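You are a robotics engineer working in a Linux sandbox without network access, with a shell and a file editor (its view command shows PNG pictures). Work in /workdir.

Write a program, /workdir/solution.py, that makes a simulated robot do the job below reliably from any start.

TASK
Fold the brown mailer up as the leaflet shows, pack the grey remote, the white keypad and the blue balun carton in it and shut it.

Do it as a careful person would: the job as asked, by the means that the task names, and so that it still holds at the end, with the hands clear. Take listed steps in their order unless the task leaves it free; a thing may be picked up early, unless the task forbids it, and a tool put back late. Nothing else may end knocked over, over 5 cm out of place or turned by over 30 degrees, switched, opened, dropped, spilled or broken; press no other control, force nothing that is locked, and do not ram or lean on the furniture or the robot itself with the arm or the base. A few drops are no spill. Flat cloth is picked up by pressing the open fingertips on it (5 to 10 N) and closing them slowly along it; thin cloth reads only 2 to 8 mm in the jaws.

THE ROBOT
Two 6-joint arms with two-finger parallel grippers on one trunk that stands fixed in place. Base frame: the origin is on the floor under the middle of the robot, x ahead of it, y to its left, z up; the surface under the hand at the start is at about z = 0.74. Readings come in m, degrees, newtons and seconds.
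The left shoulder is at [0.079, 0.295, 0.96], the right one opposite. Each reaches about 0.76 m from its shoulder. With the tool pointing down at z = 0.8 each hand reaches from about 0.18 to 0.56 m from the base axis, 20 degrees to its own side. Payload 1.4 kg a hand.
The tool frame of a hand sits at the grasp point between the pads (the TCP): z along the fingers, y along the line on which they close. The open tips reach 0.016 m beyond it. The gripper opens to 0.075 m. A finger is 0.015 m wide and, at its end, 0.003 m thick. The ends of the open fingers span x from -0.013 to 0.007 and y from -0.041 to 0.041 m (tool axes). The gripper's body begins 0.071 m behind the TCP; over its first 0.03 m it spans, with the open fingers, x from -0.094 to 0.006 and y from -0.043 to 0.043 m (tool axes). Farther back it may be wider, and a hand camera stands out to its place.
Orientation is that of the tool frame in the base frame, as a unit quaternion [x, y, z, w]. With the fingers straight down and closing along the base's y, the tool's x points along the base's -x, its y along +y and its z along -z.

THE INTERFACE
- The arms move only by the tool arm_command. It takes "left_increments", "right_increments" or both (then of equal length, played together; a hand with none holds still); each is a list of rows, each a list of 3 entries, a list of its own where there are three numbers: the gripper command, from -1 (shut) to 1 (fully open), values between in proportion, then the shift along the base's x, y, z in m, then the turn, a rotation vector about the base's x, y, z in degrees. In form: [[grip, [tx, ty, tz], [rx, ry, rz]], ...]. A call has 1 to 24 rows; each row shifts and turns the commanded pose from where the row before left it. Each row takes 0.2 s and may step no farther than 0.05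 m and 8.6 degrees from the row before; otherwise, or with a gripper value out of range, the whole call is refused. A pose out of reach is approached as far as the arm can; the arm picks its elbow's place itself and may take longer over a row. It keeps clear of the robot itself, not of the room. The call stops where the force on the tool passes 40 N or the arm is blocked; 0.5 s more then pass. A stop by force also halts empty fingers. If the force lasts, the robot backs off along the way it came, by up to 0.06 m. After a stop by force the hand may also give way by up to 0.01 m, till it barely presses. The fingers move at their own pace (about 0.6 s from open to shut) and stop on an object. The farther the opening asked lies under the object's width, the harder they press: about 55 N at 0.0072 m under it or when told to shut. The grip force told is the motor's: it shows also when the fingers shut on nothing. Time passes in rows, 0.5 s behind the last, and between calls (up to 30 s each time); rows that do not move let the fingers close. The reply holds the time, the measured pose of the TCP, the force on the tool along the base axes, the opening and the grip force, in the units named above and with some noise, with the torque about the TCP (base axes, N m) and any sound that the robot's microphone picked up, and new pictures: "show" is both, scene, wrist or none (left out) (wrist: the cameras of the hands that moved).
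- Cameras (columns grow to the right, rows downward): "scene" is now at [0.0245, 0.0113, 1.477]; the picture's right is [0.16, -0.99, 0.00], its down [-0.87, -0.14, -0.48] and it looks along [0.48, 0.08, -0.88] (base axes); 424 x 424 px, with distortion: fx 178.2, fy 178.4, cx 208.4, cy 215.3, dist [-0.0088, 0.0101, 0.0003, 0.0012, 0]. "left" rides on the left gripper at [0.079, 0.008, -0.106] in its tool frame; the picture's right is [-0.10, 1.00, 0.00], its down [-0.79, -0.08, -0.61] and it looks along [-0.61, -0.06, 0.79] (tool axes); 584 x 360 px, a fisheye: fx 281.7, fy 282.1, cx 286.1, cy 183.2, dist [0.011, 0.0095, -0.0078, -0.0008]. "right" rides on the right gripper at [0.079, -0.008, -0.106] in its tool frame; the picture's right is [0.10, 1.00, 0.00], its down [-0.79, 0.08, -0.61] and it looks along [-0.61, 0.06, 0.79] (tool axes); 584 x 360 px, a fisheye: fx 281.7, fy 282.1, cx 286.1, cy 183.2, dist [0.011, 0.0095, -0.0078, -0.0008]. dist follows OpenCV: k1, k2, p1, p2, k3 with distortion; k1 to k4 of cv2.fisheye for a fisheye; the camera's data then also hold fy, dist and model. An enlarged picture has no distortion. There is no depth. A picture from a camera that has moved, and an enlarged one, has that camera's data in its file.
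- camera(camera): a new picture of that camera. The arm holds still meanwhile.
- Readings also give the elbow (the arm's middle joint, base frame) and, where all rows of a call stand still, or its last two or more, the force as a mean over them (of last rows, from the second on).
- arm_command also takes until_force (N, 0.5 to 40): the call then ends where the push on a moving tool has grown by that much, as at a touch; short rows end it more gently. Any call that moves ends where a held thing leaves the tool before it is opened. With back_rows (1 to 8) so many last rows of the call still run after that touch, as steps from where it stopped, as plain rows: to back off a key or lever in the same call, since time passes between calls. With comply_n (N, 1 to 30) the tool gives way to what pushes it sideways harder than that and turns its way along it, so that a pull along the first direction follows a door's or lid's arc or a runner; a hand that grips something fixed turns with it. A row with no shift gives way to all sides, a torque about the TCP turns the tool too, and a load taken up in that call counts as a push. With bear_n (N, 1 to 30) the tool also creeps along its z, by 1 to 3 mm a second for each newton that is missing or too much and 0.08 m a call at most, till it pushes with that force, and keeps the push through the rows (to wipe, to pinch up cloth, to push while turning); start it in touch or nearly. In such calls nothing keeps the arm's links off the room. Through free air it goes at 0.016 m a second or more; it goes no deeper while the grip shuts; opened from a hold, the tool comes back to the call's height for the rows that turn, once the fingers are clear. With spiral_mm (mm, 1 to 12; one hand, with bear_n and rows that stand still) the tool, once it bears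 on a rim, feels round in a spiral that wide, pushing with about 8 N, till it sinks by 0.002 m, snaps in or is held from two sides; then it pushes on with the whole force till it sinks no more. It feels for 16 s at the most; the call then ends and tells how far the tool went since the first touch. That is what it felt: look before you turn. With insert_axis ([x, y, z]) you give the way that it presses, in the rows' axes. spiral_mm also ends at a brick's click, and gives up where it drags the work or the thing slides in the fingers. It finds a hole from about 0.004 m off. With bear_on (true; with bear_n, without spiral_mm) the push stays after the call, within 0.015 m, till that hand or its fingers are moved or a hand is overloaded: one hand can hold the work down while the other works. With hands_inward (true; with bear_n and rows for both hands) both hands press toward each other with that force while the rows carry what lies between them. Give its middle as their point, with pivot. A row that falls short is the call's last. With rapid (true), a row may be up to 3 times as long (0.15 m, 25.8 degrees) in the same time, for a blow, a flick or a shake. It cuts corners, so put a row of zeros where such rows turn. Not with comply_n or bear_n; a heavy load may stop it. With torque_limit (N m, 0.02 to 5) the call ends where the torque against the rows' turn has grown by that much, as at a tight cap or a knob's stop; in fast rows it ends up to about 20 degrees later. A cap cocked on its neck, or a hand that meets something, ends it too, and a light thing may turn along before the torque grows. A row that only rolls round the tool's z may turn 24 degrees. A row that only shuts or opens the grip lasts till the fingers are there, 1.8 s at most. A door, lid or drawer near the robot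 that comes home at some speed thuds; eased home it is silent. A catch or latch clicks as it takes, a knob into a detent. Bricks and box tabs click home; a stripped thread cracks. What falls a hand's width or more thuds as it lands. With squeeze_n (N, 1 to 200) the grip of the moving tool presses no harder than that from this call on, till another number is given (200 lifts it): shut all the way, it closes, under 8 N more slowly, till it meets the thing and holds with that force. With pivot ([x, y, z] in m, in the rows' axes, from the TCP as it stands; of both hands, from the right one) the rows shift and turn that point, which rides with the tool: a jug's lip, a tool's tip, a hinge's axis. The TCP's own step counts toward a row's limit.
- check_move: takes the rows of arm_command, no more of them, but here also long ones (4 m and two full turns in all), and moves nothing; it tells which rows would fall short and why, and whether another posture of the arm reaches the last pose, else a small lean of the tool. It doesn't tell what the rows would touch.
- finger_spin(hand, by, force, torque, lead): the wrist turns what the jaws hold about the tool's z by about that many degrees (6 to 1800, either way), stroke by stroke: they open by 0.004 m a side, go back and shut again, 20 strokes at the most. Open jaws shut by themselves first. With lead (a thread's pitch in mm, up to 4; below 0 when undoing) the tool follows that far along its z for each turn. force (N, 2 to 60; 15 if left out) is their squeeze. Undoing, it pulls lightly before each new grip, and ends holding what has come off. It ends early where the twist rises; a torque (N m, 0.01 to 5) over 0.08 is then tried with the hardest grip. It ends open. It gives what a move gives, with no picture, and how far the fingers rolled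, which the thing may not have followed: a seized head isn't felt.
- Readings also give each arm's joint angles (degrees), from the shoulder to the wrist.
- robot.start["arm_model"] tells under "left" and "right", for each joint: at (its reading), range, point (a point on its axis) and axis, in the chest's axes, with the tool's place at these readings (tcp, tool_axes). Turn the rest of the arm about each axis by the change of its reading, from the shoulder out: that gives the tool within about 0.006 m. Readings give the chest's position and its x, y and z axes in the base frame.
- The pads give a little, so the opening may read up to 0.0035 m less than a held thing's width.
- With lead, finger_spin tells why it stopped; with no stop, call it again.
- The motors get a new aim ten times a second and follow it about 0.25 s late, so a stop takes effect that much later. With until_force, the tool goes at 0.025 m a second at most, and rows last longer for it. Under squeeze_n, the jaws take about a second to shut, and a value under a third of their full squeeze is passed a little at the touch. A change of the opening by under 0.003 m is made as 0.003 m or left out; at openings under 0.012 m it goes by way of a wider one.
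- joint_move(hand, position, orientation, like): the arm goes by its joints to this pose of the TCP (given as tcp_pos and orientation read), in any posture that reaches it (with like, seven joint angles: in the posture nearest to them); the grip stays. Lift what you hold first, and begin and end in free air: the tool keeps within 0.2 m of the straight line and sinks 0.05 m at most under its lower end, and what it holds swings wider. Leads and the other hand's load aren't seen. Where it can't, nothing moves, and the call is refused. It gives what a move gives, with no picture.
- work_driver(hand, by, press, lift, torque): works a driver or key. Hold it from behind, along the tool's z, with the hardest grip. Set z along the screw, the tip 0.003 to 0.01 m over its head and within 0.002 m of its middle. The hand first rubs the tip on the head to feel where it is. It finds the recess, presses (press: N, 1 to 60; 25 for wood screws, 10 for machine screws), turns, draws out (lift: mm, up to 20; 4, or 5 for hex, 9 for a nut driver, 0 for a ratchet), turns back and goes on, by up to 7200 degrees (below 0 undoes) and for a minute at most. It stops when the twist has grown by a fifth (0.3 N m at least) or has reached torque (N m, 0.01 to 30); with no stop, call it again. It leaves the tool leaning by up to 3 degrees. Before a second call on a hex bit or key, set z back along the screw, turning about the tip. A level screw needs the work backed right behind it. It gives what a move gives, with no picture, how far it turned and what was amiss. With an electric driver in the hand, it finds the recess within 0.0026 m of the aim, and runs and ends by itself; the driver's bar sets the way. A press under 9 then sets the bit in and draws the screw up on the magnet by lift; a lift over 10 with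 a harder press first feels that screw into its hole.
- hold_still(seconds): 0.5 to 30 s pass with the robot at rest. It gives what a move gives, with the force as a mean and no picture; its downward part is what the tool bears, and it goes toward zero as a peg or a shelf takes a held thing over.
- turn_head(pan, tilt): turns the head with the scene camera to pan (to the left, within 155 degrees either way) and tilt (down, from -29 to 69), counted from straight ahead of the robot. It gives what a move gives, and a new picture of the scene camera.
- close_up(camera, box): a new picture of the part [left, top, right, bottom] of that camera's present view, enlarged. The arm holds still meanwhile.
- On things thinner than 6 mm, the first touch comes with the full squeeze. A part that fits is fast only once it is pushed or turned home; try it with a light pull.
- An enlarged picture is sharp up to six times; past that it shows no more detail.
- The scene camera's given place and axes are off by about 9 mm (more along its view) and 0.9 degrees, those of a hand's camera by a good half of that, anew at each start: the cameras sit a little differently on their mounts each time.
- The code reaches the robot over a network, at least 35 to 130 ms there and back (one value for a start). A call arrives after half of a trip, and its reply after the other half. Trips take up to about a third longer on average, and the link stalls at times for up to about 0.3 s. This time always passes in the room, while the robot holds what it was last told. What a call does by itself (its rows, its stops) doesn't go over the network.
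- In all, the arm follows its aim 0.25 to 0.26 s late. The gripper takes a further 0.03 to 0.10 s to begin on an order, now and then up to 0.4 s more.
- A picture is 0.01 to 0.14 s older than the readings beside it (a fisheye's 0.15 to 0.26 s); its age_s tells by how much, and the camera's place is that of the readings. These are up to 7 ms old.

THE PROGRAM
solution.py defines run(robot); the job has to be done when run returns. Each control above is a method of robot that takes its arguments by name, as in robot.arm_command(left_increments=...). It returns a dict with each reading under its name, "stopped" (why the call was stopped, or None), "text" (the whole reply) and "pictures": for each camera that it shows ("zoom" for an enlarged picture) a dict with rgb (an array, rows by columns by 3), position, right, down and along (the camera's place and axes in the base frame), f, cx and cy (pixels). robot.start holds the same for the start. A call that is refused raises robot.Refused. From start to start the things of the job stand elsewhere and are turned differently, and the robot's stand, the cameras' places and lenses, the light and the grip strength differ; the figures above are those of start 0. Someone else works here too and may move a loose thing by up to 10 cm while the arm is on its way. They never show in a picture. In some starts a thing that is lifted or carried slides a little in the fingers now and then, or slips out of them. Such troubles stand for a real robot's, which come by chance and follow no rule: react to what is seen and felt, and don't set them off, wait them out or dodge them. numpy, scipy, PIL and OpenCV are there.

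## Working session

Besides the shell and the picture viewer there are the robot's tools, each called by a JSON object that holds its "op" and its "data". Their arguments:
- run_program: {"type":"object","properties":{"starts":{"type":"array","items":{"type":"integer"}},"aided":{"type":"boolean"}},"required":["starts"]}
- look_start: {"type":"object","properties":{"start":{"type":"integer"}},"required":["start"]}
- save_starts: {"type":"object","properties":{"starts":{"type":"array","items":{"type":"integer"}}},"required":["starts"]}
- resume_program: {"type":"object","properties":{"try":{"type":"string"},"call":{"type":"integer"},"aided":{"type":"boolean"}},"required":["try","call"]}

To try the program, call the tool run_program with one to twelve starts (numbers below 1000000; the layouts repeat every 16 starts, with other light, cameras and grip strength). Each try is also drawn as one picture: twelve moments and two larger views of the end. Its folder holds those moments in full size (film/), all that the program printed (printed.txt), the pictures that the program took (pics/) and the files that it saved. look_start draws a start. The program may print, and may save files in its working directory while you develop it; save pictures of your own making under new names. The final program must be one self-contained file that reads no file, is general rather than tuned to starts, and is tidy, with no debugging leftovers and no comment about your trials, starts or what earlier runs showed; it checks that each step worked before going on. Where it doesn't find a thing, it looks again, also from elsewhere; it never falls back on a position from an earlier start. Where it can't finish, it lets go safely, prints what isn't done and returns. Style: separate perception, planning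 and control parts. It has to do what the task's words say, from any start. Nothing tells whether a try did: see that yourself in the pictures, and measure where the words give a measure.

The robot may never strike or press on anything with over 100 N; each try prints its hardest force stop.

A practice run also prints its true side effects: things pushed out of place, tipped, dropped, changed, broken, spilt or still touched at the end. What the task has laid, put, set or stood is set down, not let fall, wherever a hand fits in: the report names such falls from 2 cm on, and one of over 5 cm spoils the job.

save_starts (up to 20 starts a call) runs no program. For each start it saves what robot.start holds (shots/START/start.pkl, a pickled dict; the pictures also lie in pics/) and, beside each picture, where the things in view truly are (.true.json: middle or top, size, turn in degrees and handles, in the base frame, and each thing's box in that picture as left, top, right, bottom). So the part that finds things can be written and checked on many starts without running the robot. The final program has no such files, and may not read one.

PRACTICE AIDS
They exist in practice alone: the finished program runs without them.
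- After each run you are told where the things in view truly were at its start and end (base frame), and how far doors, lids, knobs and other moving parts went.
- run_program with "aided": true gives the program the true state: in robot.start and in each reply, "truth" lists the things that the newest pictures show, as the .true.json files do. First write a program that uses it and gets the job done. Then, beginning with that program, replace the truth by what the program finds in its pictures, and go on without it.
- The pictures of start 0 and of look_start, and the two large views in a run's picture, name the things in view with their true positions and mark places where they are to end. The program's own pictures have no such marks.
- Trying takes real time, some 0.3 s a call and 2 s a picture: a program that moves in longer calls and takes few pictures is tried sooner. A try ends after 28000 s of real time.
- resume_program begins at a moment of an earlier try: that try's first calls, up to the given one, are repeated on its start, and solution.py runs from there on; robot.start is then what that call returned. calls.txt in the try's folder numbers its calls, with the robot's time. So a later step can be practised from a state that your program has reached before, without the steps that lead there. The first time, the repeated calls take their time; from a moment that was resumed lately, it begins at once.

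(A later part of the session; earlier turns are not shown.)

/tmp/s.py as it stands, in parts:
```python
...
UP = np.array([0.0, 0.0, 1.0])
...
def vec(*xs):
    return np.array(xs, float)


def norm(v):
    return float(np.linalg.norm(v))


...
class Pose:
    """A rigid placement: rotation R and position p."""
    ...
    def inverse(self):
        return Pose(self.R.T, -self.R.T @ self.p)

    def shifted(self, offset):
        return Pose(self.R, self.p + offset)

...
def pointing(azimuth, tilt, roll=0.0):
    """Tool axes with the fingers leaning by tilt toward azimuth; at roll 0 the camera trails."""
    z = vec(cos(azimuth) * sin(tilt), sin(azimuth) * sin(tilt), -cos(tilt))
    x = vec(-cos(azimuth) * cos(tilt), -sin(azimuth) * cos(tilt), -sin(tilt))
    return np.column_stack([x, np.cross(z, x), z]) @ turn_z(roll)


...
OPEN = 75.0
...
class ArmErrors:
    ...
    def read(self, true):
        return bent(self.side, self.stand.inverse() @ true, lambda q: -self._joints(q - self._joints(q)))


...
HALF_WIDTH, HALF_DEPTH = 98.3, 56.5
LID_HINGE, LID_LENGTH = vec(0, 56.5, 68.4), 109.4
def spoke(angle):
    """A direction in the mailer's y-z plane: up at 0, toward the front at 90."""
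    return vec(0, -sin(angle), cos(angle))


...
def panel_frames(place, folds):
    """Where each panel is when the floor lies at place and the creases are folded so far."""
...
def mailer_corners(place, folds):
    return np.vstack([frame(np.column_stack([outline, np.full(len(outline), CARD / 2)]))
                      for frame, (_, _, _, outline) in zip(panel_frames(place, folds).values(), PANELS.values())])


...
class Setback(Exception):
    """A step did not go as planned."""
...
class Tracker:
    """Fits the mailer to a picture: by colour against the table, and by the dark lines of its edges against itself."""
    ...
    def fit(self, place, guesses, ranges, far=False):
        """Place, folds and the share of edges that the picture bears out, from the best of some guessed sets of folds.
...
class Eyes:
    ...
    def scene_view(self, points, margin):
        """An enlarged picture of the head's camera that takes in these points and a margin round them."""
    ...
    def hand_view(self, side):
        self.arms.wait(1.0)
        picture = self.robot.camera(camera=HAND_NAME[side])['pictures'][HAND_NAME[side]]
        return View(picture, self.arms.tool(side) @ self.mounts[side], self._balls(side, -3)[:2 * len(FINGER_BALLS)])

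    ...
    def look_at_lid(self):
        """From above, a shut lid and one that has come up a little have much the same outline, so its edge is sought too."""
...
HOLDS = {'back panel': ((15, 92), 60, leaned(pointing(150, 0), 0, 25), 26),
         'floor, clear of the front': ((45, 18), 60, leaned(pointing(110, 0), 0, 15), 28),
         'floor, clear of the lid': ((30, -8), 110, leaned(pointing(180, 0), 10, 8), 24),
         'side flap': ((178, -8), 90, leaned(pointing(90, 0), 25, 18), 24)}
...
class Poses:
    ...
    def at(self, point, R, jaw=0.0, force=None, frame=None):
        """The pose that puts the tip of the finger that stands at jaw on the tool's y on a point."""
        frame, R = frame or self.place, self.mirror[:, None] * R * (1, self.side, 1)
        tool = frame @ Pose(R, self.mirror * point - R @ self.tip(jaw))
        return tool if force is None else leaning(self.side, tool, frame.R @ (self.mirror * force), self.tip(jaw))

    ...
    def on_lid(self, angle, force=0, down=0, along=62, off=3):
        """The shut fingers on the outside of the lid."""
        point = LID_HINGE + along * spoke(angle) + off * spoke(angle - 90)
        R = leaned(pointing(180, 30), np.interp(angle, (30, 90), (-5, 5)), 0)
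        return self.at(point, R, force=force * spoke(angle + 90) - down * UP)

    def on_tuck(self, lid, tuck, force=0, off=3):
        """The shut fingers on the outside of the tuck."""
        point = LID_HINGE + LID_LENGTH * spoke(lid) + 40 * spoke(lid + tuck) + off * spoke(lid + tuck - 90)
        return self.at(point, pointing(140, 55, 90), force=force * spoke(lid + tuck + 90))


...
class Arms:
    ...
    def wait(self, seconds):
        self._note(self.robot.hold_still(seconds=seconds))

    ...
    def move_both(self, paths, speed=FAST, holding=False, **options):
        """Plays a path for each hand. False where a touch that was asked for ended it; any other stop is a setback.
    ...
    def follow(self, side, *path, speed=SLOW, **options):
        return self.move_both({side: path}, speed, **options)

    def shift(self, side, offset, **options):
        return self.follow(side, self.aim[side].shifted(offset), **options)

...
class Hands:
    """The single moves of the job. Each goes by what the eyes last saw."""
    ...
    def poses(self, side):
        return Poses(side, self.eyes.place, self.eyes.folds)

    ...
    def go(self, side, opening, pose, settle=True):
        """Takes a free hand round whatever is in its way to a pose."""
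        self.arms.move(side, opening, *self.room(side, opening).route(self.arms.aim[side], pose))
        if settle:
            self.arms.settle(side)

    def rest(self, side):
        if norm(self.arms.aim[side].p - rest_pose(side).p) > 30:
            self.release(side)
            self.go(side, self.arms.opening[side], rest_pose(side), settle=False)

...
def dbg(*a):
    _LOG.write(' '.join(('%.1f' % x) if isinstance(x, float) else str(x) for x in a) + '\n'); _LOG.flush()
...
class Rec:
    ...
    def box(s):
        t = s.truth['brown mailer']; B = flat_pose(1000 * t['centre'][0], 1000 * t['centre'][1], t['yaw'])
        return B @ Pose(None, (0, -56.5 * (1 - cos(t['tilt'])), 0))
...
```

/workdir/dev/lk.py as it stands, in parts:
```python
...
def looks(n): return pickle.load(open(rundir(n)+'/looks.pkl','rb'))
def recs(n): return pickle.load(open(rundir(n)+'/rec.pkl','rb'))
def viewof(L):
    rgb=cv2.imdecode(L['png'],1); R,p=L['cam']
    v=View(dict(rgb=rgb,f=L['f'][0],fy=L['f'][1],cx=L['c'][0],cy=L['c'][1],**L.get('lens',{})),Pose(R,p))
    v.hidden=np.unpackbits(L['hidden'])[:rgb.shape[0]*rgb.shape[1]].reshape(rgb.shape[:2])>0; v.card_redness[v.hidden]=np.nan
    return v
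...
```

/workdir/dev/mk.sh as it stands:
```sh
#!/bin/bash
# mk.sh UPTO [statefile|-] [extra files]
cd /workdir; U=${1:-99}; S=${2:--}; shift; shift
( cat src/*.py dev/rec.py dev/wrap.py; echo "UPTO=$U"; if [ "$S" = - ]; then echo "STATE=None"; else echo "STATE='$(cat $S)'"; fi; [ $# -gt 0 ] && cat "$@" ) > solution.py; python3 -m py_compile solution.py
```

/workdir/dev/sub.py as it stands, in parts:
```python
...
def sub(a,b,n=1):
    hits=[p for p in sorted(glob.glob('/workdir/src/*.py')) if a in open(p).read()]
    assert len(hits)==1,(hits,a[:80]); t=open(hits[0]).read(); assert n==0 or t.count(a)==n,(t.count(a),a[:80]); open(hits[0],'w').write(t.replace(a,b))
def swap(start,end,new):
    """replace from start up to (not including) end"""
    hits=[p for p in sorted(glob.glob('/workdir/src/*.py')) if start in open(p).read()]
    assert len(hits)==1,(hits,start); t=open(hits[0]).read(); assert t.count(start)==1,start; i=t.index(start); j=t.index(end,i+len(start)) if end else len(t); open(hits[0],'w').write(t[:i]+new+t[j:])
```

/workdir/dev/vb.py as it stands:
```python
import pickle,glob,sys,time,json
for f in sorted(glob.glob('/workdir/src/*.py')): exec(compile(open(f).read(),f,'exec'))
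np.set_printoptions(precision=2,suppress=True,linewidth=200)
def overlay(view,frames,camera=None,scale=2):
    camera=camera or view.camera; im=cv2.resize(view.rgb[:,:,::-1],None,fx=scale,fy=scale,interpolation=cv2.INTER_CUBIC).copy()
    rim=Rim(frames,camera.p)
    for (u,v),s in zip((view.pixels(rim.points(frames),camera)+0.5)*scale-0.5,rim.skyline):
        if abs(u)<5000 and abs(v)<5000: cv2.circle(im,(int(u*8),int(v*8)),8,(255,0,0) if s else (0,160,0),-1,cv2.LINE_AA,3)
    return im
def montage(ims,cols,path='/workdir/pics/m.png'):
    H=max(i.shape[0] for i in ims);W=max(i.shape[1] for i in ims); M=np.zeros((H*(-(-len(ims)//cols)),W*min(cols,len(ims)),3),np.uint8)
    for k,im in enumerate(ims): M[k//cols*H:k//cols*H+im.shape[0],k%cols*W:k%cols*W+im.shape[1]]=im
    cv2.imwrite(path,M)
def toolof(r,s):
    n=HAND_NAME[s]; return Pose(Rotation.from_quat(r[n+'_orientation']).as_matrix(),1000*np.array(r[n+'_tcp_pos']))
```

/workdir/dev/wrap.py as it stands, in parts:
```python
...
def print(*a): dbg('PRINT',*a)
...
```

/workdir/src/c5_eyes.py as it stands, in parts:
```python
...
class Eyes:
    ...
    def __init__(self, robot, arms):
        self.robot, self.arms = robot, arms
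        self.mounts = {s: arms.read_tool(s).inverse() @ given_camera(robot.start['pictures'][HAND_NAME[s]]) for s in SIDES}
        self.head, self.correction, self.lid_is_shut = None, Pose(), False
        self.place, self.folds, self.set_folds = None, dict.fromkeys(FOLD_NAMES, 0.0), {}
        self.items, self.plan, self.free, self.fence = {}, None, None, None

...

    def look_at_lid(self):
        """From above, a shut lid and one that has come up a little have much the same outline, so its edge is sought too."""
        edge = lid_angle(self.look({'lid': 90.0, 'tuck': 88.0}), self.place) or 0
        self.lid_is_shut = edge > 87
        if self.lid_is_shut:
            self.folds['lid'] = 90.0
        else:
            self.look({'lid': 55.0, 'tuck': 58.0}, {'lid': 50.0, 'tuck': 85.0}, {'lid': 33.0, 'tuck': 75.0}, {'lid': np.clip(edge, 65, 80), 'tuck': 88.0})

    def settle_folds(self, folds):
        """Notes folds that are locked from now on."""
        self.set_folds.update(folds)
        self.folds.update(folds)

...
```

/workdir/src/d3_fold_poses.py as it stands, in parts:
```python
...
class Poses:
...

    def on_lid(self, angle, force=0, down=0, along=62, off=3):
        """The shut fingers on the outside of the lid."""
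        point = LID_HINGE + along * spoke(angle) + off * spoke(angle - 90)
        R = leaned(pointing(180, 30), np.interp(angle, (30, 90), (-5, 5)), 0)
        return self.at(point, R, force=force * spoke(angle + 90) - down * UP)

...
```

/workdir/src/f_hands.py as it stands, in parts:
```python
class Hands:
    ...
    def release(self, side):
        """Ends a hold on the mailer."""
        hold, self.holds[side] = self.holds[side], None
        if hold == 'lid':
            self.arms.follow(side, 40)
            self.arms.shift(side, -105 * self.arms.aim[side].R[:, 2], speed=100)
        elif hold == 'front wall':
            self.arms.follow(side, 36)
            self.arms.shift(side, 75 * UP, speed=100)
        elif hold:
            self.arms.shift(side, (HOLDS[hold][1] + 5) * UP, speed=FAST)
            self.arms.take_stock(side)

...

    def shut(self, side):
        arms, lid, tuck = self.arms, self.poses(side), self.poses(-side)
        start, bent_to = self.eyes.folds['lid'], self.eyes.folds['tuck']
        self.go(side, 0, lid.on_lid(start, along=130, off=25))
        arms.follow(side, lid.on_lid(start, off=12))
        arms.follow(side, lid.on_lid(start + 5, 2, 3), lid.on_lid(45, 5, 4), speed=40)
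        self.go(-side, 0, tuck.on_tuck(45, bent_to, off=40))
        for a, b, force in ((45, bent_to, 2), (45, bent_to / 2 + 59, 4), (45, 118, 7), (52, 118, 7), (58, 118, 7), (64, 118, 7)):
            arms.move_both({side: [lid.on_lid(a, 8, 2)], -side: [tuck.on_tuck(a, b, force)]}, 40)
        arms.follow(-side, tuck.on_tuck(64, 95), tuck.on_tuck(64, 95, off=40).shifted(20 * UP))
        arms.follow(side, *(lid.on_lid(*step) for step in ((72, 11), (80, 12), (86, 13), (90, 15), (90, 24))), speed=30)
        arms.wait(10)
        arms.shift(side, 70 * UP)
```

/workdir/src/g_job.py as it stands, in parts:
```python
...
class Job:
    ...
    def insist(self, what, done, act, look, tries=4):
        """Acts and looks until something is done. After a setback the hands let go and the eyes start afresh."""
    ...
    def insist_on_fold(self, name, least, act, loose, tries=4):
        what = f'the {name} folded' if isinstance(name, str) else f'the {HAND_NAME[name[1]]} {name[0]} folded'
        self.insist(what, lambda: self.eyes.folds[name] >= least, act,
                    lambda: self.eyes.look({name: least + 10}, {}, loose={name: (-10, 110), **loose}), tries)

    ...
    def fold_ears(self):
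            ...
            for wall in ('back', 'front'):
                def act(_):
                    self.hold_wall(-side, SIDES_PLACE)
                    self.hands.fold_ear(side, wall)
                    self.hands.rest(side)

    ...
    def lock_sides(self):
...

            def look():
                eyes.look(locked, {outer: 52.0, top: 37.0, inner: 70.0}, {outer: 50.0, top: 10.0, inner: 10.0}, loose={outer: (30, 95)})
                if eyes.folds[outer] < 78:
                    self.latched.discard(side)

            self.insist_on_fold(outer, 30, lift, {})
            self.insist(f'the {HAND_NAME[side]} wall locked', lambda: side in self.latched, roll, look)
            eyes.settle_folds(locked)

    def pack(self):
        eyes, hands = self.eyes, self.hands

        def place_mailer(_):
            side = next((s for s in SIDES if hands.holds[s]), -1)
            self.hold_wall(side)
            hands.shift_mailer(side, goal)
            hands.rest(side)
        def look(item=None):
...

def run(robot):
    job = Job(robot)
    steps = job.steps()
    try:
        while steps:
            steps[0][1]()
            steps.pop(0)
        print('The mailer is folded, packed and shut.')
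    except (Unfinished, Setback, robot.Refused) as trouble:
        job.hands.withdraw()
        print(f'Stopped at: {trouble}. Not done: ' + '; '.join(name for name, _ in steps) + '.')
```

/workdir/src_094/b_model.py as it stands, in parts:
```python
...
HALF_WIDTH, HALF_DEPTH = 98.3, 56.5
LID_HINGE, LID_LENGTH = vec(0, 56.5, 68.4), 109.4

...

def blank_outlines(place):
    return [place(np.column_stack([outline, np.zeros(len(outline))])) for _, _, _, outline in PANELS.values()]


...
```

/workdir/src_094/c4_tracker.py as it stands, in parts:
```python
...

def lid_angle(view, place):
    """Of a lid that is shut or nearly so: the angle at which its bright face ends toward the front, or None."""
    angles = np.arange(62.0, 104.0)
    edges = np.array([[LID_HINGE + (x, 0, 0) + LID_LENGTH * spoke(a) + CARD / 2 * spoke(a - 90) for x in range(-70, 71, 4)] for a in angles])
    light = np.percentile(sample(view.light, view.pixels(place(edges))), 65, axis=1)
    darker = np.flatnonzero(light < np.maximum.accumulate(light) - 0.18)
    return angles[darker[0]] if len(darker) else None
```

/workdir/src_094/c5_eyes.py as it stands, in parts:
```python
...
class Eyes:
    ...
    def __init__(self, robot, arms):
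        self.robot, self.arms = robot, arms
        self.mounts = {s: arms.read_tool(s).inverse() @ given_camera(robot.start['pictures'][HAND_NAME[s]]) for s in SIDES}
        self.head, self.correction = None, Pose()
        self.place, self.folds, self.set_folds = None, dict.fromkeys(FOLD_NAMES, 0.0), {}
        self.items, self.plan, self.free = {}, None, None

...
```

```bash
cd /workdir; cat > dev/sh2.py <<'E'
exec(open('/workdir/dev/lk.py').read().split("if __name__")[0])
for nm in sys.argv[1:]:
    R=[c for c in recs(nm) if c['box']]; both=[c for c in R if 'left_increments' in c['kw'] and 'right_increments' in c['kw']][-6:]; b0=[c for c in R if c['n']<both[0]['n']][-1]['box']
    print(nm,' '.join('%.0f/%.0f/%+.0f'%(c['ang']['lid'],c['ang']['tuck'],1000*(c['box']['centre'][0]-b0['centre'][0])) for c in both),'| yaw%+d'%(both[-1]['box']['yaw']-b0['yaw']),'Fz%.0f'%both[-1]['r']['right_ft_force'][2],'| end',R[-1]['ang']['lid'],R[-1]['ang']['tuck'], 'maxF %.0f'%max(norm(c['r']['right_ft_force']) for c in R[-12:] if 'right_ft_force' in c['r']))
E
python3 dev/sh2.py 111; python3 - <<'E'
import sys
exec(open('/workdir/dev/lk.py').read().split("if __name__")[0])
ims=[]
for L in looks('111'):
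    v=viewof(L); f={**L['out'][2],'lid':L['ang']['lid'],'tuck':L['ang']['tuck']}; print(f['lid'],f['tuck'])
    ims.append(overlay(v,panel_frames(Pose(*L['truth']),f),scale=1))
montage(ims,2)
E
```

```text
111 35/78/+0 42/99/+0 52/115/+5 59/112/+6 66/106/+9 71/103/+10 | yaw-8 Fz5 | end 90.7 88.9 maxF 26
76.8 100.4
76.8 100.4
90.7 88.9
90.7 88.9
```

View /workdir/pics/m.png

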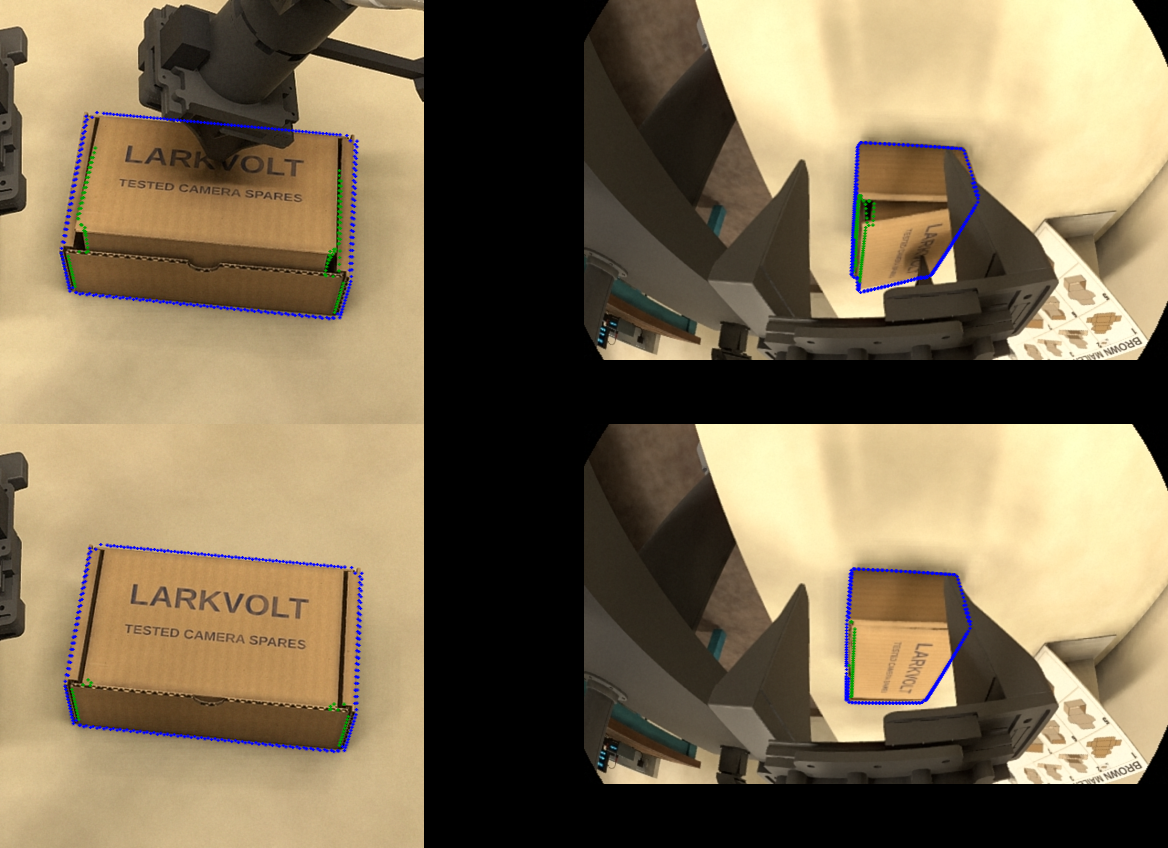

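```bash
cd /workdir; cat > dev/x_shut.py <<'E'
def body(job):
    self=job.hands; side=1; eyes=job.eyes
    arms, lid, tuck = self.arms, self.poses(side), self.poses(-side)
    def keep(v):
        _LOOKS.append(dict(n=R_.n,png=cv2.imencode('.png',v.rgb)[1],cam=(v.camera.R,v.camera.p),f=v.focus,c=v.centre,hidden=np.packbits(v.hidden),lens=dict(model='fisheye',dist=v.distortion) if v.fisheye else {},out=(eyes.place.R,eyes.place.p,eyes.folds,0),ang=dict(R_.ang),truth=((_G['gauge']@R_.box()).R,(_G['gauge']@R_.box()).p)))
    def pic(tag):
        self.go(-1,OPEN,tuck.at(vec(175,-25,125),pointing(180,24)),settle=False)
        keep(eyes.scene_view(mailer_corners(eyes.place,eyes.folds),40)); keep(eyes.hand_view(-1))
    start, bent_to = self.eyes.folds['lid'], self.eyes.folds['tuck']
    A_=36
    pic('a')
    self.go(side, 0, lid.on_lid(start, along=130, off=25))
    arms.follow(side, lid.on_lid(start, along=A_, off=10))
    self.go(-side, 0, tuck.on_tuck(start, bent_to, off=30))
    for a, b, f, force in ((start + 2, bent_to, 1, 1), (39, 100, 4, 3.5), (46, 122, 8, 7), (52, 124, 11, 7), (58, 124, 13, 7), (63, 120, 13, 7)):
        arms.move_both({side: [lid.on_lid(a, f, 3, A_)], -side: [tuck.on_tuck(a, b, force)]}, 40)
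    arms.follow(-side, tuck.on_tuck(63, 95), tuck.on_tuck(63, 95, off=40).shifted(20 * UP)); pic('c')
    arms.follow(side, *(lid.on_lid(*step,0,A_) for step in ((72, 17), (80, 19), (86, 21), (90, 23), (90, 28))), speed=30)
    arms.wait(10)
    arms.shift(side, 70 * UP); self.rest(1); pic('d')
E
grep -h "^-- shut" runs/109_start{88,89}/log.txt; dev/mk.sh 99 $(ls runs/109_start89/state_$(grep -h "^-- shut" runs/109_start89/log.txt | sed 's/.*#//').b64) dev/x_shut.py; echo ok
```

```text
-- shut #583
-- shut #592
ok
```

{"op": "resume_program", "data": {"try": "109_start89", "call": 592, "aided": true}}

```text
start 89: the program ran to its end; ended at 1135 s after 33 calls; force stops 0; side effects: none; picture: runs/112_start89/film.png
truly, at the start (base frame, m): brown mailer middle [0.437, -0.094, 0.741], turned -85.0 degrees; grey remote middle [0.5, 0.227, 0.748], turned -177.0 degrees; brown mailer inside top [0.441, -0.094, 0.743], turned -85.0 degrees; white keypad middle [0.515, -0.496, 0.748], turned 6.0 degrees; blue balun carton middle [0.408, -0.389, 0.748], turned 160.0 degrees; brown mailer right inner wall middle [0.454, -0.298, 0.741], turned to 0.0 degrees (shut 90.0, open 0.0); brown mailer right wall top middle [0.451, -0.262, 0.741], turned to 0.0 degrees (shut 90.0, open 0.0); brown mailer right front ear middle [0.358, -0.221, 0.741], turned to -0.0 degrees (shut 90.0, open 0.0); brown mailer right outer wall middle [0.448, -0.225, 0.741], turned to -0.0 degrees (shut 90.0, open 0.0); brown mailer right back ear middle [0.535, -0.206, 0.741], turned to 0.0 degrees (shut 90.0, open 0.0); brown mailer front wall middle [0.347, -0.101, 0.741], turned to 0.0 degrees (shut 90.0, open 0.0); brown mailer left inner wall middle [0.42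, 0.11, 0.741], turned to 0.0 degrees (shut 90.0, open 0.0); brown mailer right lid wing middle [0.624, -0.191, 0.741], turned to 0.0 degrees (shut 90.0, open 0.0); brown mailer back wall middle [0.526, -0.086, 0.741], turned to -0.0 degrees (shut 90.0, open 0.0); brown mailer left wall top middle [0.423, 0.074, 0.741], turned to 0.0 degrees (shut 90.0, open 0.0); brown mailer left front ear middle [0.338, 0.018, 0.741], turned to -0.0 degrees (shut 90.0, open 0.0)
truly, at the end (base frame, m): brown mailer middle [0.412, -0.015, 0.741], turned -97.0 degrees; brown mailer left wall top middle [0.424, 0.079, 0.809], turned to 85.3 degrees (shut 90.0, open 0.0); brown mailer left front ear middle [0.392, 0.083, 0.774], turned to 89.5 degrees (shut 90.0, open 0.0); brown mailer left outer wall middle [0.424, 0.083, 0.775], turned to 89.6 degrees (shut 90.0, open 0.0); brown mailer left lid wing middle [0.424, 0.071, 0.781], turned to 89.1 degrees (shut 90.0, open 0.0); brown mailer left inner wall middle [0.423, 0.076, 0.776], turned to 94.0 degrees (shut 90.0, open 0.0); brown mailer lid middle [0.412, -0.015, 0.806], turned to 91.3 degrees (shut 90.0, open 0.0); brown mailer front wall middle [0.355, -0.008, 0.775], turned to 89.3 degrees (shut 90.0, open 0.0); brown mailer tuck flap middle [0.358, -0.008, 0.774], turned to 88.3 degrees (shut 90.0, open 0.0); brown mailer back wall middle [0.467, -0.022, 0.775], turned to 91.1 degrees (shut 90.0, open 0.0); brown mailer right wall top middle [0.4, -0.11, 0.809], turned to 88.4 degrees (shut 90.0, open 0.0); brown mailer right front ear middle [0.368, -0.105, 0.774], turned to 89.5 degrees (shut 90.0, open 0.0); brown mailer right outer wall middle [0.399, -0.113, 0.775], turned to 89.6 degrees (shut 90.0, open 0.0);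 brown mailer right lid wing middle [0.402, -0.102, 0.781], turned to 89.1 degrees (shut 90.0, open 0.0); brown mailer right inner wall middle [0.4, -0.106, 0.776], turned to 91.0 degrees (shut 90.0, open 0.0)
truly, parts that move: brown mailer right inner wall turns from 90 (shut) to 0 (open) degrees: 0 at the start, 0 to 109.3 on the way, 91 at the end; brown mailer right wall top turns from 90 (shut) to 0 (open) degrees: 0 at the start, -0.9 to 99.6 on the way, 88.4 at the end; brown mailer right front ear turns from 90 (shut) to 0 (open) degrees: -0 at the start, -0.7 to 150.6 on the way, 89.5 at the end; brown mailer right outer wall turns from 90 (shut) to 0 (open) degrees: -0 at the start, -0 to 90.4 on the way, 89.6 at the end; brown mailer right back ear turns from 90 (shut) to 0 (open) degrees: 0 at the start, -11 to 146.5 on the way, 89.5 at the end; brown mailer front wall turns from 90 (shut) to 0 (open) degrees: 0 at the start, 0 to 133.7 on the way, 89.3 at the end; brown mailer left inner wall turns from 90 (shut) to 0 (open) degrees: 0 at the start, 0 to 109.1 on the way, 94 at the end; brown mailer right lid wing turns from 90 (shut) to 0 (open) degrees: 0 at the start, 0 to 152.6 on the way, 89.1 at the end
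```

```bash
cd /workdir; python3 dev/sh2.py 112; dev/mk.sh 99 runs/109_start93/state_587.b64 dev/x_shut.py
```

```text
112 33/81/+0 38/106/+0 48/124/+10 53/122/+11 63/115/+13 68/110/+14 | yaw-10 Fz6 | end 91.3 88.3 maxF 25
```

{"op": "resume_program", "data": {"try": "109_start93", "call": 587, "aided": true}}

```text
start 93: the program ran to its end; ended at 1133 s after 30 calls; force stops 0; side effects: none; picture: runs/113_start93/film.png
truly, at the start (base frame, m): brown mailer middle [0.365, 0.071, 0.741], turned -107.0 degrees; grey remote middle [0.529, 0.445, 0.748], turned 85.0 degrees; brown mailer inside top [0.369, 0.069, 0.743], turned -107.0 degrees; white keypad middle [0.533, -0.254, 0.748], turned -65.0 degrees; blue balun carton middle [0.399, -0.394, 0.748], turned 171.0 degrees; brown mailer left outer wall middle [0.404, 0.197, 0.741], turned to -0.0 degrees (shut 90.0, open 0.0); brown mailer right inner wall middle [0.303, -0.125, 0.741], turned to 0.0 degrees (shut 90.0, open 0.0); brown mailer right wall top middle [0.314, -0.09, 0.741], turned to 0.0 degrees (shut 90.0, open 0.0); brown mailer left wall top middle [0.415, 0.232, 0.741], turned to 0.0 degrees (shut 90.0, open 0.0); brown mailer right outer wall middle [0.325, -0.055, 0.741], turned to -0.0 degrees (shut 90.0, open 0.0); brown mailer left front ear middle [0.316, 0.212, 0.741], turned to -0.0 degrees (shut 90.0, open 0.0); brown mailer left inner wall middle [0.426, 0.266, 0.741], turned to 0.0 degrees (shut 90.0, open 0.0); brown mailer right back ear middle [0.413, -0.071, 0.741], turned to 0.0 degrees (shut 90.0, open 0.0); brown mailer left back ear middle [0.485, 0.159, 0.741], turned to 0.0 degrees (shut 90.0, open 0.0); brown mailer right front ear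 middle [0.244, -0.017, 0.741], turned to -0.0 degrees (shut 90.0, open 0.0); brown mailer front wall middle [0.279, 0.098, 0.741], turned to 0.0 degrees (shut 90.0, open 0.0)
truly, at the end (base frame, m): brown mailer middle [0.402, -0.012, 0.741], turned -96.0 degrees; brown mailer left wall top middle [0.412, 0.083, 0.809], turned to 88.7 degrees (shut 90.0, open 0.0); brown mailer left front ear middle [0.381, 0.086, 0.774], turned to 89.5 degrees (shut 90.0, open 0.0); brown mailer left outer wall middle [0.413, 0.086, 0.775], turned to 89.6 degrees (shut 90.0, open 0.0); brown mailer left inner wall middle [0.412, 0.079, 0.776], turned to 90.7 degrees (shut 90.0, open 0.0); brown mailer left lid wing middle [0.413, 0.073, 0.782], turned to 94.9 degrees (shut 90.0, open 0.0); brown mailer lid middle [0.402, -0.012, 0.806], turned to 91.3 degrees (shut 90.0, open 0.0); brown mailer front wall middle [0.346, -0.006, 0.775], turned to 89.3 degrees (shut 90.0, open 0.0); brown mailer tuck flap middle [0.349, -0.006, 0.774], turned to 88.3 degrees (shut 90.0, open 0.0); brown mailer back wall middle [0.458, -0.018, 0.775], turned to 91.0 degrees (shut 90.0, open 0.0); brown mailer right wall top middle [0.392, -0.106, 0.809], turned to 89.5 degrees (shut 90.0, open 0.0); brown mailer right front ear middle [0.36, -0.103, 0.774], turned to 89.5 degrees (shut 90.0, open 0.0); brown mailer right outer wall middle [0.392, -0.11, 0.775], turned to 89.6 degrees (shut 90.0, open 0.0); brown mailer right lid wing middle [0.394, -0.096, 0.782], turned to 96.5 degrees (shut 90.0, open 0.0); brown mailer right inner wall middle [0.392, -0.103, 0.776], turned to 89.9 degrees (shut 90.0, open 0.0); emitter middle [0.438, -0.58, 0.763], turned -90.0 degrees
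truly, parts that move: brown mailer left outer wall turns from 90 (shut) to 0 (open) degrees: -0 at the start, -0 to 89.6 on the way, 89.6 at the end; brown mailer right inner wall turns from 90 (shut) to 0 (open) degrees: 0 at the start, 0 to 89.9 on the way, 89.9 at the end; brown mailer right wall top turns from 90 (shut) to 0 (open) degrees: 0 at the start, 0 to 89.5 on the way, 89.5 at the end; brown mailer left wall top turns from 90 (shut) to 0 (open) degrees: 0 at the start, 0 to 88.8 on the way, 88.7 at the end; brown mailer right outer wall turns from 90 (shut) to 0 (open) degrees: -0 at the start, -0 to 89.6 on the way, 89.6 at the end; brown mailer left front ear turns from 90 (shut) to 0 (open) degrees: -0 at the start, -0 to 89.5 on the way, 89.5 at the end; brown mailer left inner wall turns from 90 (shut) to 0 (open) degrees: 0 at the start, 0 to 90.7 on the way, 90.7 at the end; brown mailer right back ear turns from 90 (shut) to 0 (open) degrees: 0 at the start, 0 to 0 on the way, 0 at the end
```

```bash
cd /workdir; python3 dev/sh2.py 113
```

```text
113 35/78/+0 41/100/+0 49/115/+5 55/115/+7 62/112/+10 66/108/+10 | yaw-8 Fz7 | end 91.3 88.3 maxF 25
```

```bash
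cd /workdir; cat > dev/sv.py <<'E'
exec(open('/workdir/dev/lk.py').read().split("if __name__")[0])
ims=[]
for nm in sys.argv[1:]:
  Ls=looks(nm)
  for H,L in zip(Ls[::2],Ls[1::2]):
    hv,v=viewof(H),viewof(L); f0=L['out'][2]; P0=Pose(*L['out'][:2]); T=Pose(*L['truth'])
    t0=time.time()
    P,_,q=Tracker(hv).fit(P0,[{**f0,'lid':70.,'tuck':100.}],{})
    e=T.inverse()@P
    P2,f,q2=Tracker(v).fit(P,[{**f0,'lid':a,'tuck':b} for a,b in((90.,88.),(74.,100.),(72.,75.),(55.,55.),(34.,77.))],{'lid':(20,93),'tuck':(40,116)})
    print(nm,L['n'],'true %.0f %.0f'%(L['ang']['lid'],L['ang']['tuck']),'head q%.2f err %.0f %.0f'%(q,e.p[0],e.p[1]),'side %.0f %.0f q%.2f'%(f['lid'],f['tuck'],q2),(P2.inverse()@P).p,'%.1fs'%(time.time()-t0))
    ims.append(overlay(v,panel_frames(P2,f),scale=1)[:,100:484])
montage(ims,3)
E
python3 dev/sv.py 112 113; tail -8 runs/110_start93/calls.txt | cut -c1-120
```

```text
112 596 true 30 76 head q0.91 err -2 1 side 31 76 q0.94 [-0.18  2.84  0.03] 4.2s
112 617 true 71 104 head q0.90 err 2 1 side 70 99 q0.98 [6.15 0.16 0.04] 4.2s
112 625 true 91 88 head q0.98 err 2 0 side 88 96 q0.99 [-0.64  0.31 -0.03] 4.2s
113 591 true 34 77 head q0.87 err -1 2 side 36 75 q0.97 [-0.22  1.51 -0.05] 4.1s
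113 609 true 69 104 head q0.89 err -1 1 side 69 108 q0.98 [-0.09  0.11 -0.  ] 4.1s
113 617 true 91 88 head q0.98 err -1 2 side 88 89 q0.97 [-0.39  1.23 -0.04] 4.1s
607 1100.4 s arm_command
608 1103.6 s arm_command
609 1103.7 s close_up
610 1106.2 s arm_command
611 1116.8 s hold_still
612 1118.6 s arm_command
613 1122.6 s arm_command
614 1122.7 s close_up
```

View /workdir/pics/m.png

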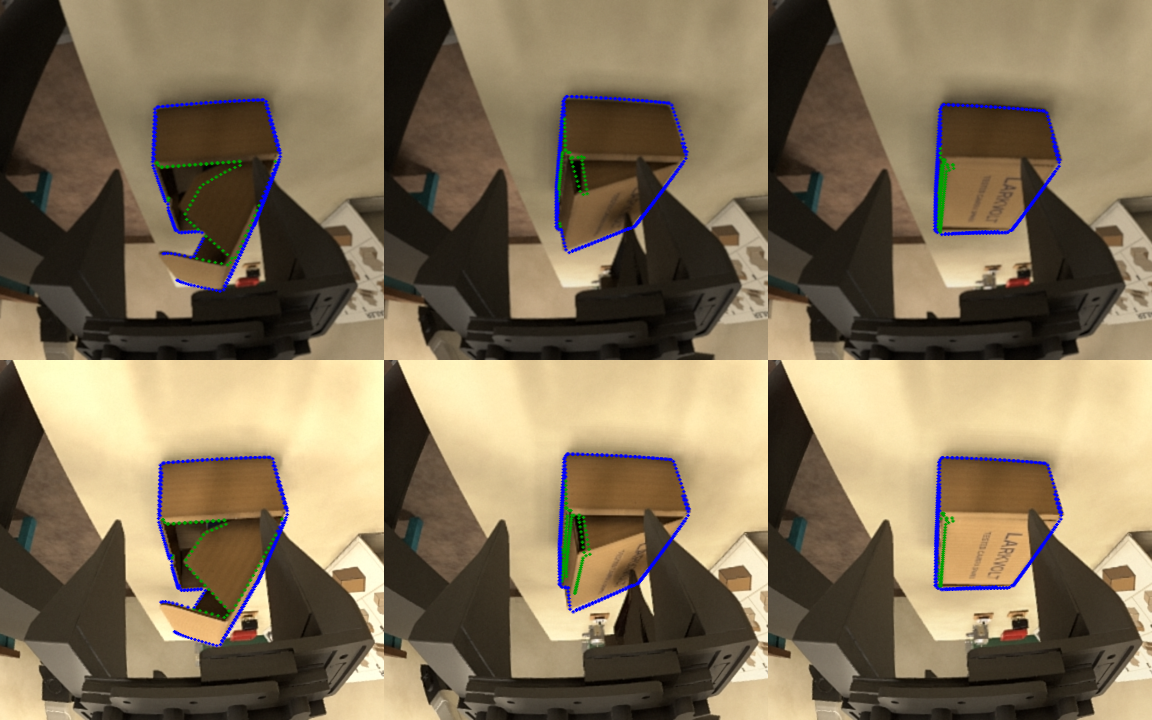

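```bash
cd /workdir; cat dev/sub.py; python3 - <<'E'
exec(open('/workdir/dev/sub.py').read())
s=open('src/c4_tracker.py').read(); s=s[:s.index("\n\ndef lid_angle")]; open('src/c4_tracker.py','w').write(s)
swap("    def look_at_lid(self):","    def settle_folds",'''    def look_at_lid(self, side):
        """From above, a shut lid and a raised one have much the same outline; a hand's camera beside the mailer tells them apart."""
        outcomes = [{'lid': lid, 'tuck': tuck} for lid, tuck in ((72, 102), (90, 88), (72, 75), (55, 55), (36, 77))]
        self.look(*outcomes)
        guesses = [{**self.folds, **outcome} for outcome in outcomes]
        _, folds, quality = Tracker(self.hand_view(side)).fit(self.place, guesses, {'lid': (20, 93), 'tuck': (40, 116)})
        if quality < 0.7:
            raise Setback('the lid does not look as it should')
        self.folds = folds

''')
sub("self.head, self.correction, self.lid_is_shut = None, Pose(), False","self.head, self.correction = None, Pose()")
sub('''def blank_outlines(place):''','''def tuck_is_inside(folds):
    """Whether the tuck's end has gone down behind the front wall."""
    end = LID_HINGE + LID_LENGTH * spoke(folds['lid']) + TUCK_LENGTH * spoke(folds['lid'] + folds['tuck'])
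    return folds['lid'] > 64 and end[1] > -HALF_DEPTH - 10


def blank_outlines(place):''')
sub("LID_HINGE, LID_LENGTH = vec(0, 56.5, 68.4), 109.4","LID_HINGE, LID_LENGTH, TUCK_LENGTH = vec(0, 56.5, 68.4), 109.4, 61.0")
sub('''    def on_lid(self, angle, force=0, down=0, along=62, off=3):
        """The shut fingers on the outside of the lid."""''','''    def side_view(self):
        """The hand beside the mailer, where its camera sees the lid against the table."""
        return self.at(vec(175, -25, 125), pointing(180, 24))

    def on_lid(self, angle, force=0, down=0, along=36, off=3):
        """The shut fingers on the outside of the lid; near the hinge they can push hard enough to keep the mailer from sliding."""''')
s=open('src/f_hands.py').read(); s=s[:s.index("    def shut(self, side):")]+'''    def _reach_lid(self, side):
        poses, angle = self.poses(side), self.eyes.folds['lid']
        self.go(side, 0, poses.on_lid(angle, along=130, off=25))
        self.holds[side] = 'lid face'
        self.arms.follow(side, poses.on_lid(angle, off=10))

    def enter_tuck(self, side):
        """One hand brings the lid down, and stays on it, while the other bends the tuck in behind the front wall."""
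        arms, lid, tuck = self.arms, self.poses(side), self.poses(-side)
        start, bent_to = self.eyes.folds['lid'], self.eyes.folds['tuck']
        self._reach_lid(side)
        self.go(-side, 0, tuck.on_tuck(start, bent_to, off=30))
        for angle, bend, on_lid, on_tuck in ((0, bent_to, 1, 1), (39, 100, 4, 3.5), (46, 120, 8, 7), (52, 122, 11, 7),
                                             (58, 120, 13, 7), (65, 116, 13, 7)):
            angle = max(angle, start + 2)
            arms.move_both({side: [lid.on_lid(angle, on_lid, 3)], -side: [tuck.on_tuck(angle, bend, on_tuck)]}, 40)
        arms.follow(-side, tuck.on_tuck(65, 95), tuck.on_tuck(65, 95, off=40).shifted(20 * UP))

    def press_lid(self, side):
        if not self.holds[side]:
            self._reach_lid(side)
        poses, start = self.poses(side), self.eyes.folds['lid']
        steps = [(angle, force) for angle, force in ((72, 17), (80, 19), (86, 21)) if angle > start]
        self.arms.follow(side, *(poses.on_lid(*step) for step in steps + [(90, 23), (90, 28)]), speed=30)
        self.arms.wait(10)
'''; open('src/f_hands.py','w').write(s)
sub('''        elif hold:
            self.arms.shift(side, (HOLDS''','''        elif hold == 'lid face':
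            self.arms.shift(side, 80 * UP)
        elif hold:
            self.arms.shift(side, (HOLDS''')
swap('''        def act(_):
            hands.shut(1)''','''

def run(robot):''','''        def look():
            hands.go(-1, OPEN, hands.poses(-1).side_view(), settle=False)
            eyes.look_at_lid(-1)

        def act(_):
            if not tuck_is_inside(eyes.folds):
                hands.enter_tuck(1)
                look()
            if tuck_is_inside(eyes.folds):
                hands.press_lid(1)
            hands.rest(1)

        self.insist_on_fold('lid', 20, break_lid, {'lid': (-15, 55)})
        self.insist('the lid shut', lambda: eyes.folds['lid'] > 85, act, look)
        hands.rest(-1)
''')
E
tail -32 src/g_job.py
```

```text
import glob
def sub(a,b,n=1):
    hits=[p for p in sorted(glob.glob('/workdir/src/*.py')) if a in open(p).read()]
    assert len(hits)==1,(hits,a[:80]); t=open(hits[0]).read(); assert n==0 or t.count(a)==n,(t.count(a),a[:80]); open(hits[0],'w').write(t.replace(a,b))
def swap(start,end,new):
    """replace from start up to (not including) end"""
    hits=[p for p in sorted(glob.glob('/workdir/src/*.py')) if start in open(p).read()]
    assert len(hits)==1,(hits,start); t=open(hits[0]).read(); assert t.count(start)==1,start; i=t.index(start); j=t.index(end,i+len(start)) if end else len(t); open(hits[0],'w').write(t[:i]+new+t[j:])
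            eyes.look()
            hands.break_lid(1)
            hands.rest(1)

        def look():
            hands.go(-1, OPEN, hands.poses(-1).side_view(), settle=False)
            eyes.look_at_lid(-1)

        def act(_):
            if not tuck_is_inside(eyes.folds):
                hands.enter_tuck(1)
                look()
            if tuck_is_inside(eyes.folds):
                hands.press_lid(1)
            hands.rest(1)

        self.insist_on_fold('lid', 20, break_lid, {'lid': (-15, 55)})
        self.insist('the lid shut', lambda: eyes.folds['lid'] > 85, act, look)
        hands.rest(-1)


def run(robot):
    job = Job(robot)
    steps = job.steps()
    try:
        while steps:
            steps[0][1]()
            steps.pop(0)
        print('The mailer is folded, packed and shut.')
    except (Unfinished, Setback, robot.Refused) as trouble:
        job.hands.withdraw()
        print(f'Stopped at: {trouble}. Not done: ' + '; '.join(name for name, _ in steps) + '.')
```

```bash
cd /workdir; python3 - <<'E'
exec(open('/workdir/dev/sub.py').read())
sub('''        self.look(*outcomes)
        guesses = [{**self.folds, **outcome} for outcome in outcomes]
''','''        before = self.folds
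        self.look(*outcomes)
        self.folds, guesses = before, [{**before, **outcome} for outcome in outcomes]
''')
E
cat > dev/x_bad.py <<'E'
_ot=Poses.on_tuck; _et=Hands.enter_tuck; _cnt=[0]
def _ot2(self,lid,tuck,force=0,off=3): return _ot(self,lid,min(tuck,88) if _cnt[0]==1 else tuck,min(force,2) if _cnt[0]==1 else force,off)
def _et2(self,s): _cnt[0]+=1; return _et(self,s)
Poses.on_tuck=_ot2; Hands.enter_tuck=_et2
def body(job):
    job.insist_on_fold=lambda *a,**k:None
    job.shut(); dbg('DONE')
E
dev/mk.sh 99 runs/109_start93/state_587.b64 dev/x_bad.py
```

```text
(no output)
```

{"op": "resume_program", "data": {"try": "109_start93", "call": 587, "aided": true}}

```text
start 93: the program ran to its end; ended at 1075 s after 0 calls; force stops 0; side effects: none; picture: runs/114_start93/film.png
truly, at the start (base frame, m): brown mailer middle [0.365, 0.071, 0.741], turned -107.0 degrees; grey remote middle [0.529, 0.445, 0.748], turned 85.0 degrees; brown mailer inside top [0.369, 0.069, 0.743], turned -107.0 degrees; white keypad middle [0.533, -0.254, 0.748], turned -65.0 degrees; blue balun carton middle [0.399, -0.394, 0.748], turned 171.0 degrees; brown mailer left outer wall middle [0.404, 0.197, 0.741], turned to -0.0 degrees (shut 90.0, open 0.0); brown mailer right inner wall middle [0.303, -0.125, 0.741], turned to 0.0 degrees (shut 90.0, open 0.0); brown mailer right wall top middle [0.314, -0.09, 0.741], turned to 0.0 degrees (shut 90.0, open 0.0); brown mailer left wall top middle [0.415, 0.232, 0.741], turned to 0.0 degrees (shut 90.0, open 0.0); brown mailer right outer wall middle [0.325, -0.055, 0.741], turned to -0.0 degrees (shut 90.0, open 0.0); brown mailer left front ear middle [0.316, 0.212, 0.741], turned to -0.0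 degrees (shut 90.0, open 0.0); brown mailer left inner wall middle [0.426, 0.266, 0.741], turned to 0.0 degrees (shut 90.0, open 0.0); brown mailer right back ear middle [0.413, -0.071, 0.741], turned to 0.0 degrees (shut 90.0, open 0.0); brown mailer left back ear middle [0.485, 0.159, 0.741], turned to 0.0 degrees (shut 90.0, open 0.0); brown mailer right front ear middle [0.244, -0.017, 0.741], turned to -0.0 degrees (shut 90.0, open 0.0); brown mailer front wall middle [0.279, 0.098, 0.741], turned to 0.0 degrees (shut 90.0, open 0.0)
truly, at the end (base frame, m): brown mailer middle [0.406, -0.009, 0.741], turned -87.0 degrees; grey remote middle [0.419, -0.006, 0.751], turned 3.0 degrees; brown mailer inside top [0.41, -0.009, 0.743], turned -87.0 degrees; white keypad middle [0.413, -0.009, 0.767], turned -179.0 degrees; blue balun carton middle [0.418, -0.01, 0.783], turned -178.0 degrees; brown mailer right lid wing middle [0.414, -0.093, 0.84], turned to 96.6 degrees (shut 90.0, open 0.0); brown mailer right wall top middle [0.411, -0.104, 0.809], turned to 89.5 degrees (shut 90.0, open 0.0); brown mailer right front ear middle [0.379, -0.105, 0.774], turned to 89.5 degrees (shut 90.0, open 0.0); brown mailer right outer wall middle [0.411, -0.107, 0.775], turned to 89.6 degrees (shut 90.0, open 0.0); brown mailer left lid wing middle [0.406, 0.076, 0.84], turned to 95.0 degrees (shut 90.0, open 0.0); brown mailer right inner wall middle [0.411, -0.1, 0.776], turned to 89.9 degrees (shut 90.0, open 0.0); brown mailer left wall top middle [0.402, 0.086, 0.809], turned to 88.8 degrees (shut 90.0, open 0.0); brown mailer left front ear middle [0.37, 0.085, 0.774], turned to 89.5 degrees (shut 90.0, open 0.0); brown mailer left outer wall middle [0.401, 0.09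, 0.775], turned to 89.6 degrees (shut 90.0, open 0.0); brown mailer left inner wall middle [0.402, 0.082, 0.776], turned to 90.6 degrees (shut 90.0, open 0.0); brown mailer tuck flap middle [0.372, -0.01, 0.888], turned to 77.1 degrees (shut 90.0, open 0.0)
truly, parts that move: brown mailer left outer wall turns from 90 (shut) to 0 (open) degrees: -0 at the start, -0 to 89.6 on the way, 89.6 at the end; brown mailer right inner wall turns from 90 (shut) to 0 (open) degrees: 0 at the start, 0 to 89.9 on the way, 89.9 at the end; brown mailer right wall top turns from 90 (shut) to 0 (open) degrees: 0 at the start, 0 to 89.5 on the way, 89.5 at the end; brown mailer left wall top turns from 90 (shut) to 0 (open) degrees: 0 at the start, 0 to 88.8 on the way, 88.8 at the end; brown mailer right outer wall turns from 90 (shut) to 0 (open) degrees: -0 at the start, -0 to 89.6 on the way, 89.6 at the end; brown mailer left front ear turns from 90 (shut) to 0 (open) degrees: -0 at the start, -0 to 89.5 on the way, 89.5 at the end; brown mailer left inner wall turns from 90 (shut) to 0 (open) degrees: 0 at the start, 0 to 90.6 on the way, 90.6 at the end; brown mailer right back ear turns from 90 (shut) to 0 (open) degrees: 0 at the start, 0 to 0 on the way, 0 at the end
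CRASH
```

```bash
cd /workdir; cut -c1-150 runs/114_start93/log.txt; echo; awk '/^-- the balun carton packed/{f=1} /^-- the tuck/{f=0} f' runs/109_start88/log.txt | cut -c1-140
```

```text
lution.py", line 2430, in run
    if 'body' in globals(): return body(job)
                                   ~~~~^^^^^
  File "solution.py", line 2445, in body
    job.shut(); dbg('DONE')
    ~~~~~~~~^^
  File "solution.py", line 2277, in shut
    self.insist('the lid shut', lambda: eyes.folds['lid'] > 85, act, look)
    ~~~~~~~~~~~^^^^^^^^^^^^^^^^^^^^^^^^^^^^^^^^^^^^^^^^^^^^^^^^^^^^^^^^^^^
  File "solution.py", line 2417, in _insist2
    if not done(): _save(self,_G['k']); dbg('--',what,'#%d'%R_.n)
                   ~~~~~^^^^^^^^^^^^^^
  File "solution.py", line 2414, in _save
    open('state_%d.b64'%R_.n,'wb').write(_b64.b64encode(_zl.compress(_pickle.dumps(_dump((k,job,_G,R_.n,R_.truth,R_.ang))))))
                                                                     ~~~~~~~~~~~~~^^^^^^^^^^^^^^^^^^^^^^^^^^^^^^^^^^^^^^^^
AttributeError: Can't get local object 'body.<locals>.<lambda>'


-- the balun carton packed #408
  item #411 balun carton (504,-340,47) err -5,2,-0
> take 1 balun carton #408-411 SETBACK the balun carton is not where the hand can take it
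PRINT Setback, the balun carton packed: the balun carton is not where the hand can take it
> withdraw #411-414 t758 
  look #416  (391,-4,-88) q0.99 err 1,0,-0.0 lid=2/0?
  inside [912, 3336, 0]
  item #418 balun carton (500,-342,47) err -1,0,-0
  item #421 balun carton (504,-342,47) err -3,3,-0
> take 1 balun carton #418-421 SETBACK the balun carton is not where the hand can take it
PRINT Setback, the balun carton packed: the balun carton is not where the hand can take it
> withdraw #421-424 t770 
  look #426  (391,-4,-88) q0.99 err 1,0,-0.0 lid=2/0?
  inside [912, 3332, 0]
  item #428 balun carton (500,-342,47) err -1,0,-0
  item #431 balun carton (504,-340,47) err -5,2,-0
> take 1 balun carton #428-431 SETBACK the balun carton is not where the hand can take it
PRINT Setback, the balun carton packed: the balun carton is not where the hand can take it
> withdraw #431-434 t783 
  look #436  (391,-4,-88) q0.99 err 1,1,-0.0 lid=2/0?
  inside [892, 3344, 0]
  item #438 balun carton (500,-342,47) err -1,0,-0
  item #441 balun carton (504,-340,47) err -5,2,-0
> take 1 balun carton #438-441 SETBACK the balun carton is not where the hand can take it
PRINT Setback, the balun carton packed: the balun carton is not where the hand can take it
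> withdraw #441-444 t796 
  look #446  (391,-4,-88) q1.00 err 1,0,0.0 lid=2/0?
  inside [892, 3360, 0]
  item #448 balun carton (500,-342,47) err -1,0,-0
  item #451 balun carton (504,-342,47) err -3,3,-0
> take 1 balun carton #448-451 SETBACK the balun carton is not where the hand can take it
PRINT Setback, the balun carton packed: the balun carton is not where the hand can take it
> withdraw #451-454 t808 
  look #456  (391,-4,-88) q1.00 err 1,0,0.0 lid=2/0?
  inside [904, 3324, 0]
  item #458 balun carton (500,-342,47) err -1,0,-0
  item #461 balun carton (504,-342,47) err -3,3,-0
> take 1 balun carton #458-461 SETBACK the balun carton is not where the hand can take it
PRINT Setback, the balun carton packed: the balun carton is not where the hand can take it
> withdraw #461-464 t821 
  look #466  (391,-4,-88) q0.99 err 1,0,-0.0 lid=2/0?
  inside [900, 3336, 0]
  item #468 balun carton (500,-342,47) err -1,0,-0
  item #471 balun carton (504,-342,48) err -3,3,1
> take 1 balun carton #468-480 t839 
> put_in 2 #480-488 t855 
  look #491  (391,-4,-88) q0.99 err 1,0,-0.0 lid=2/0?
  inside [1676, 1836, 2040]
```

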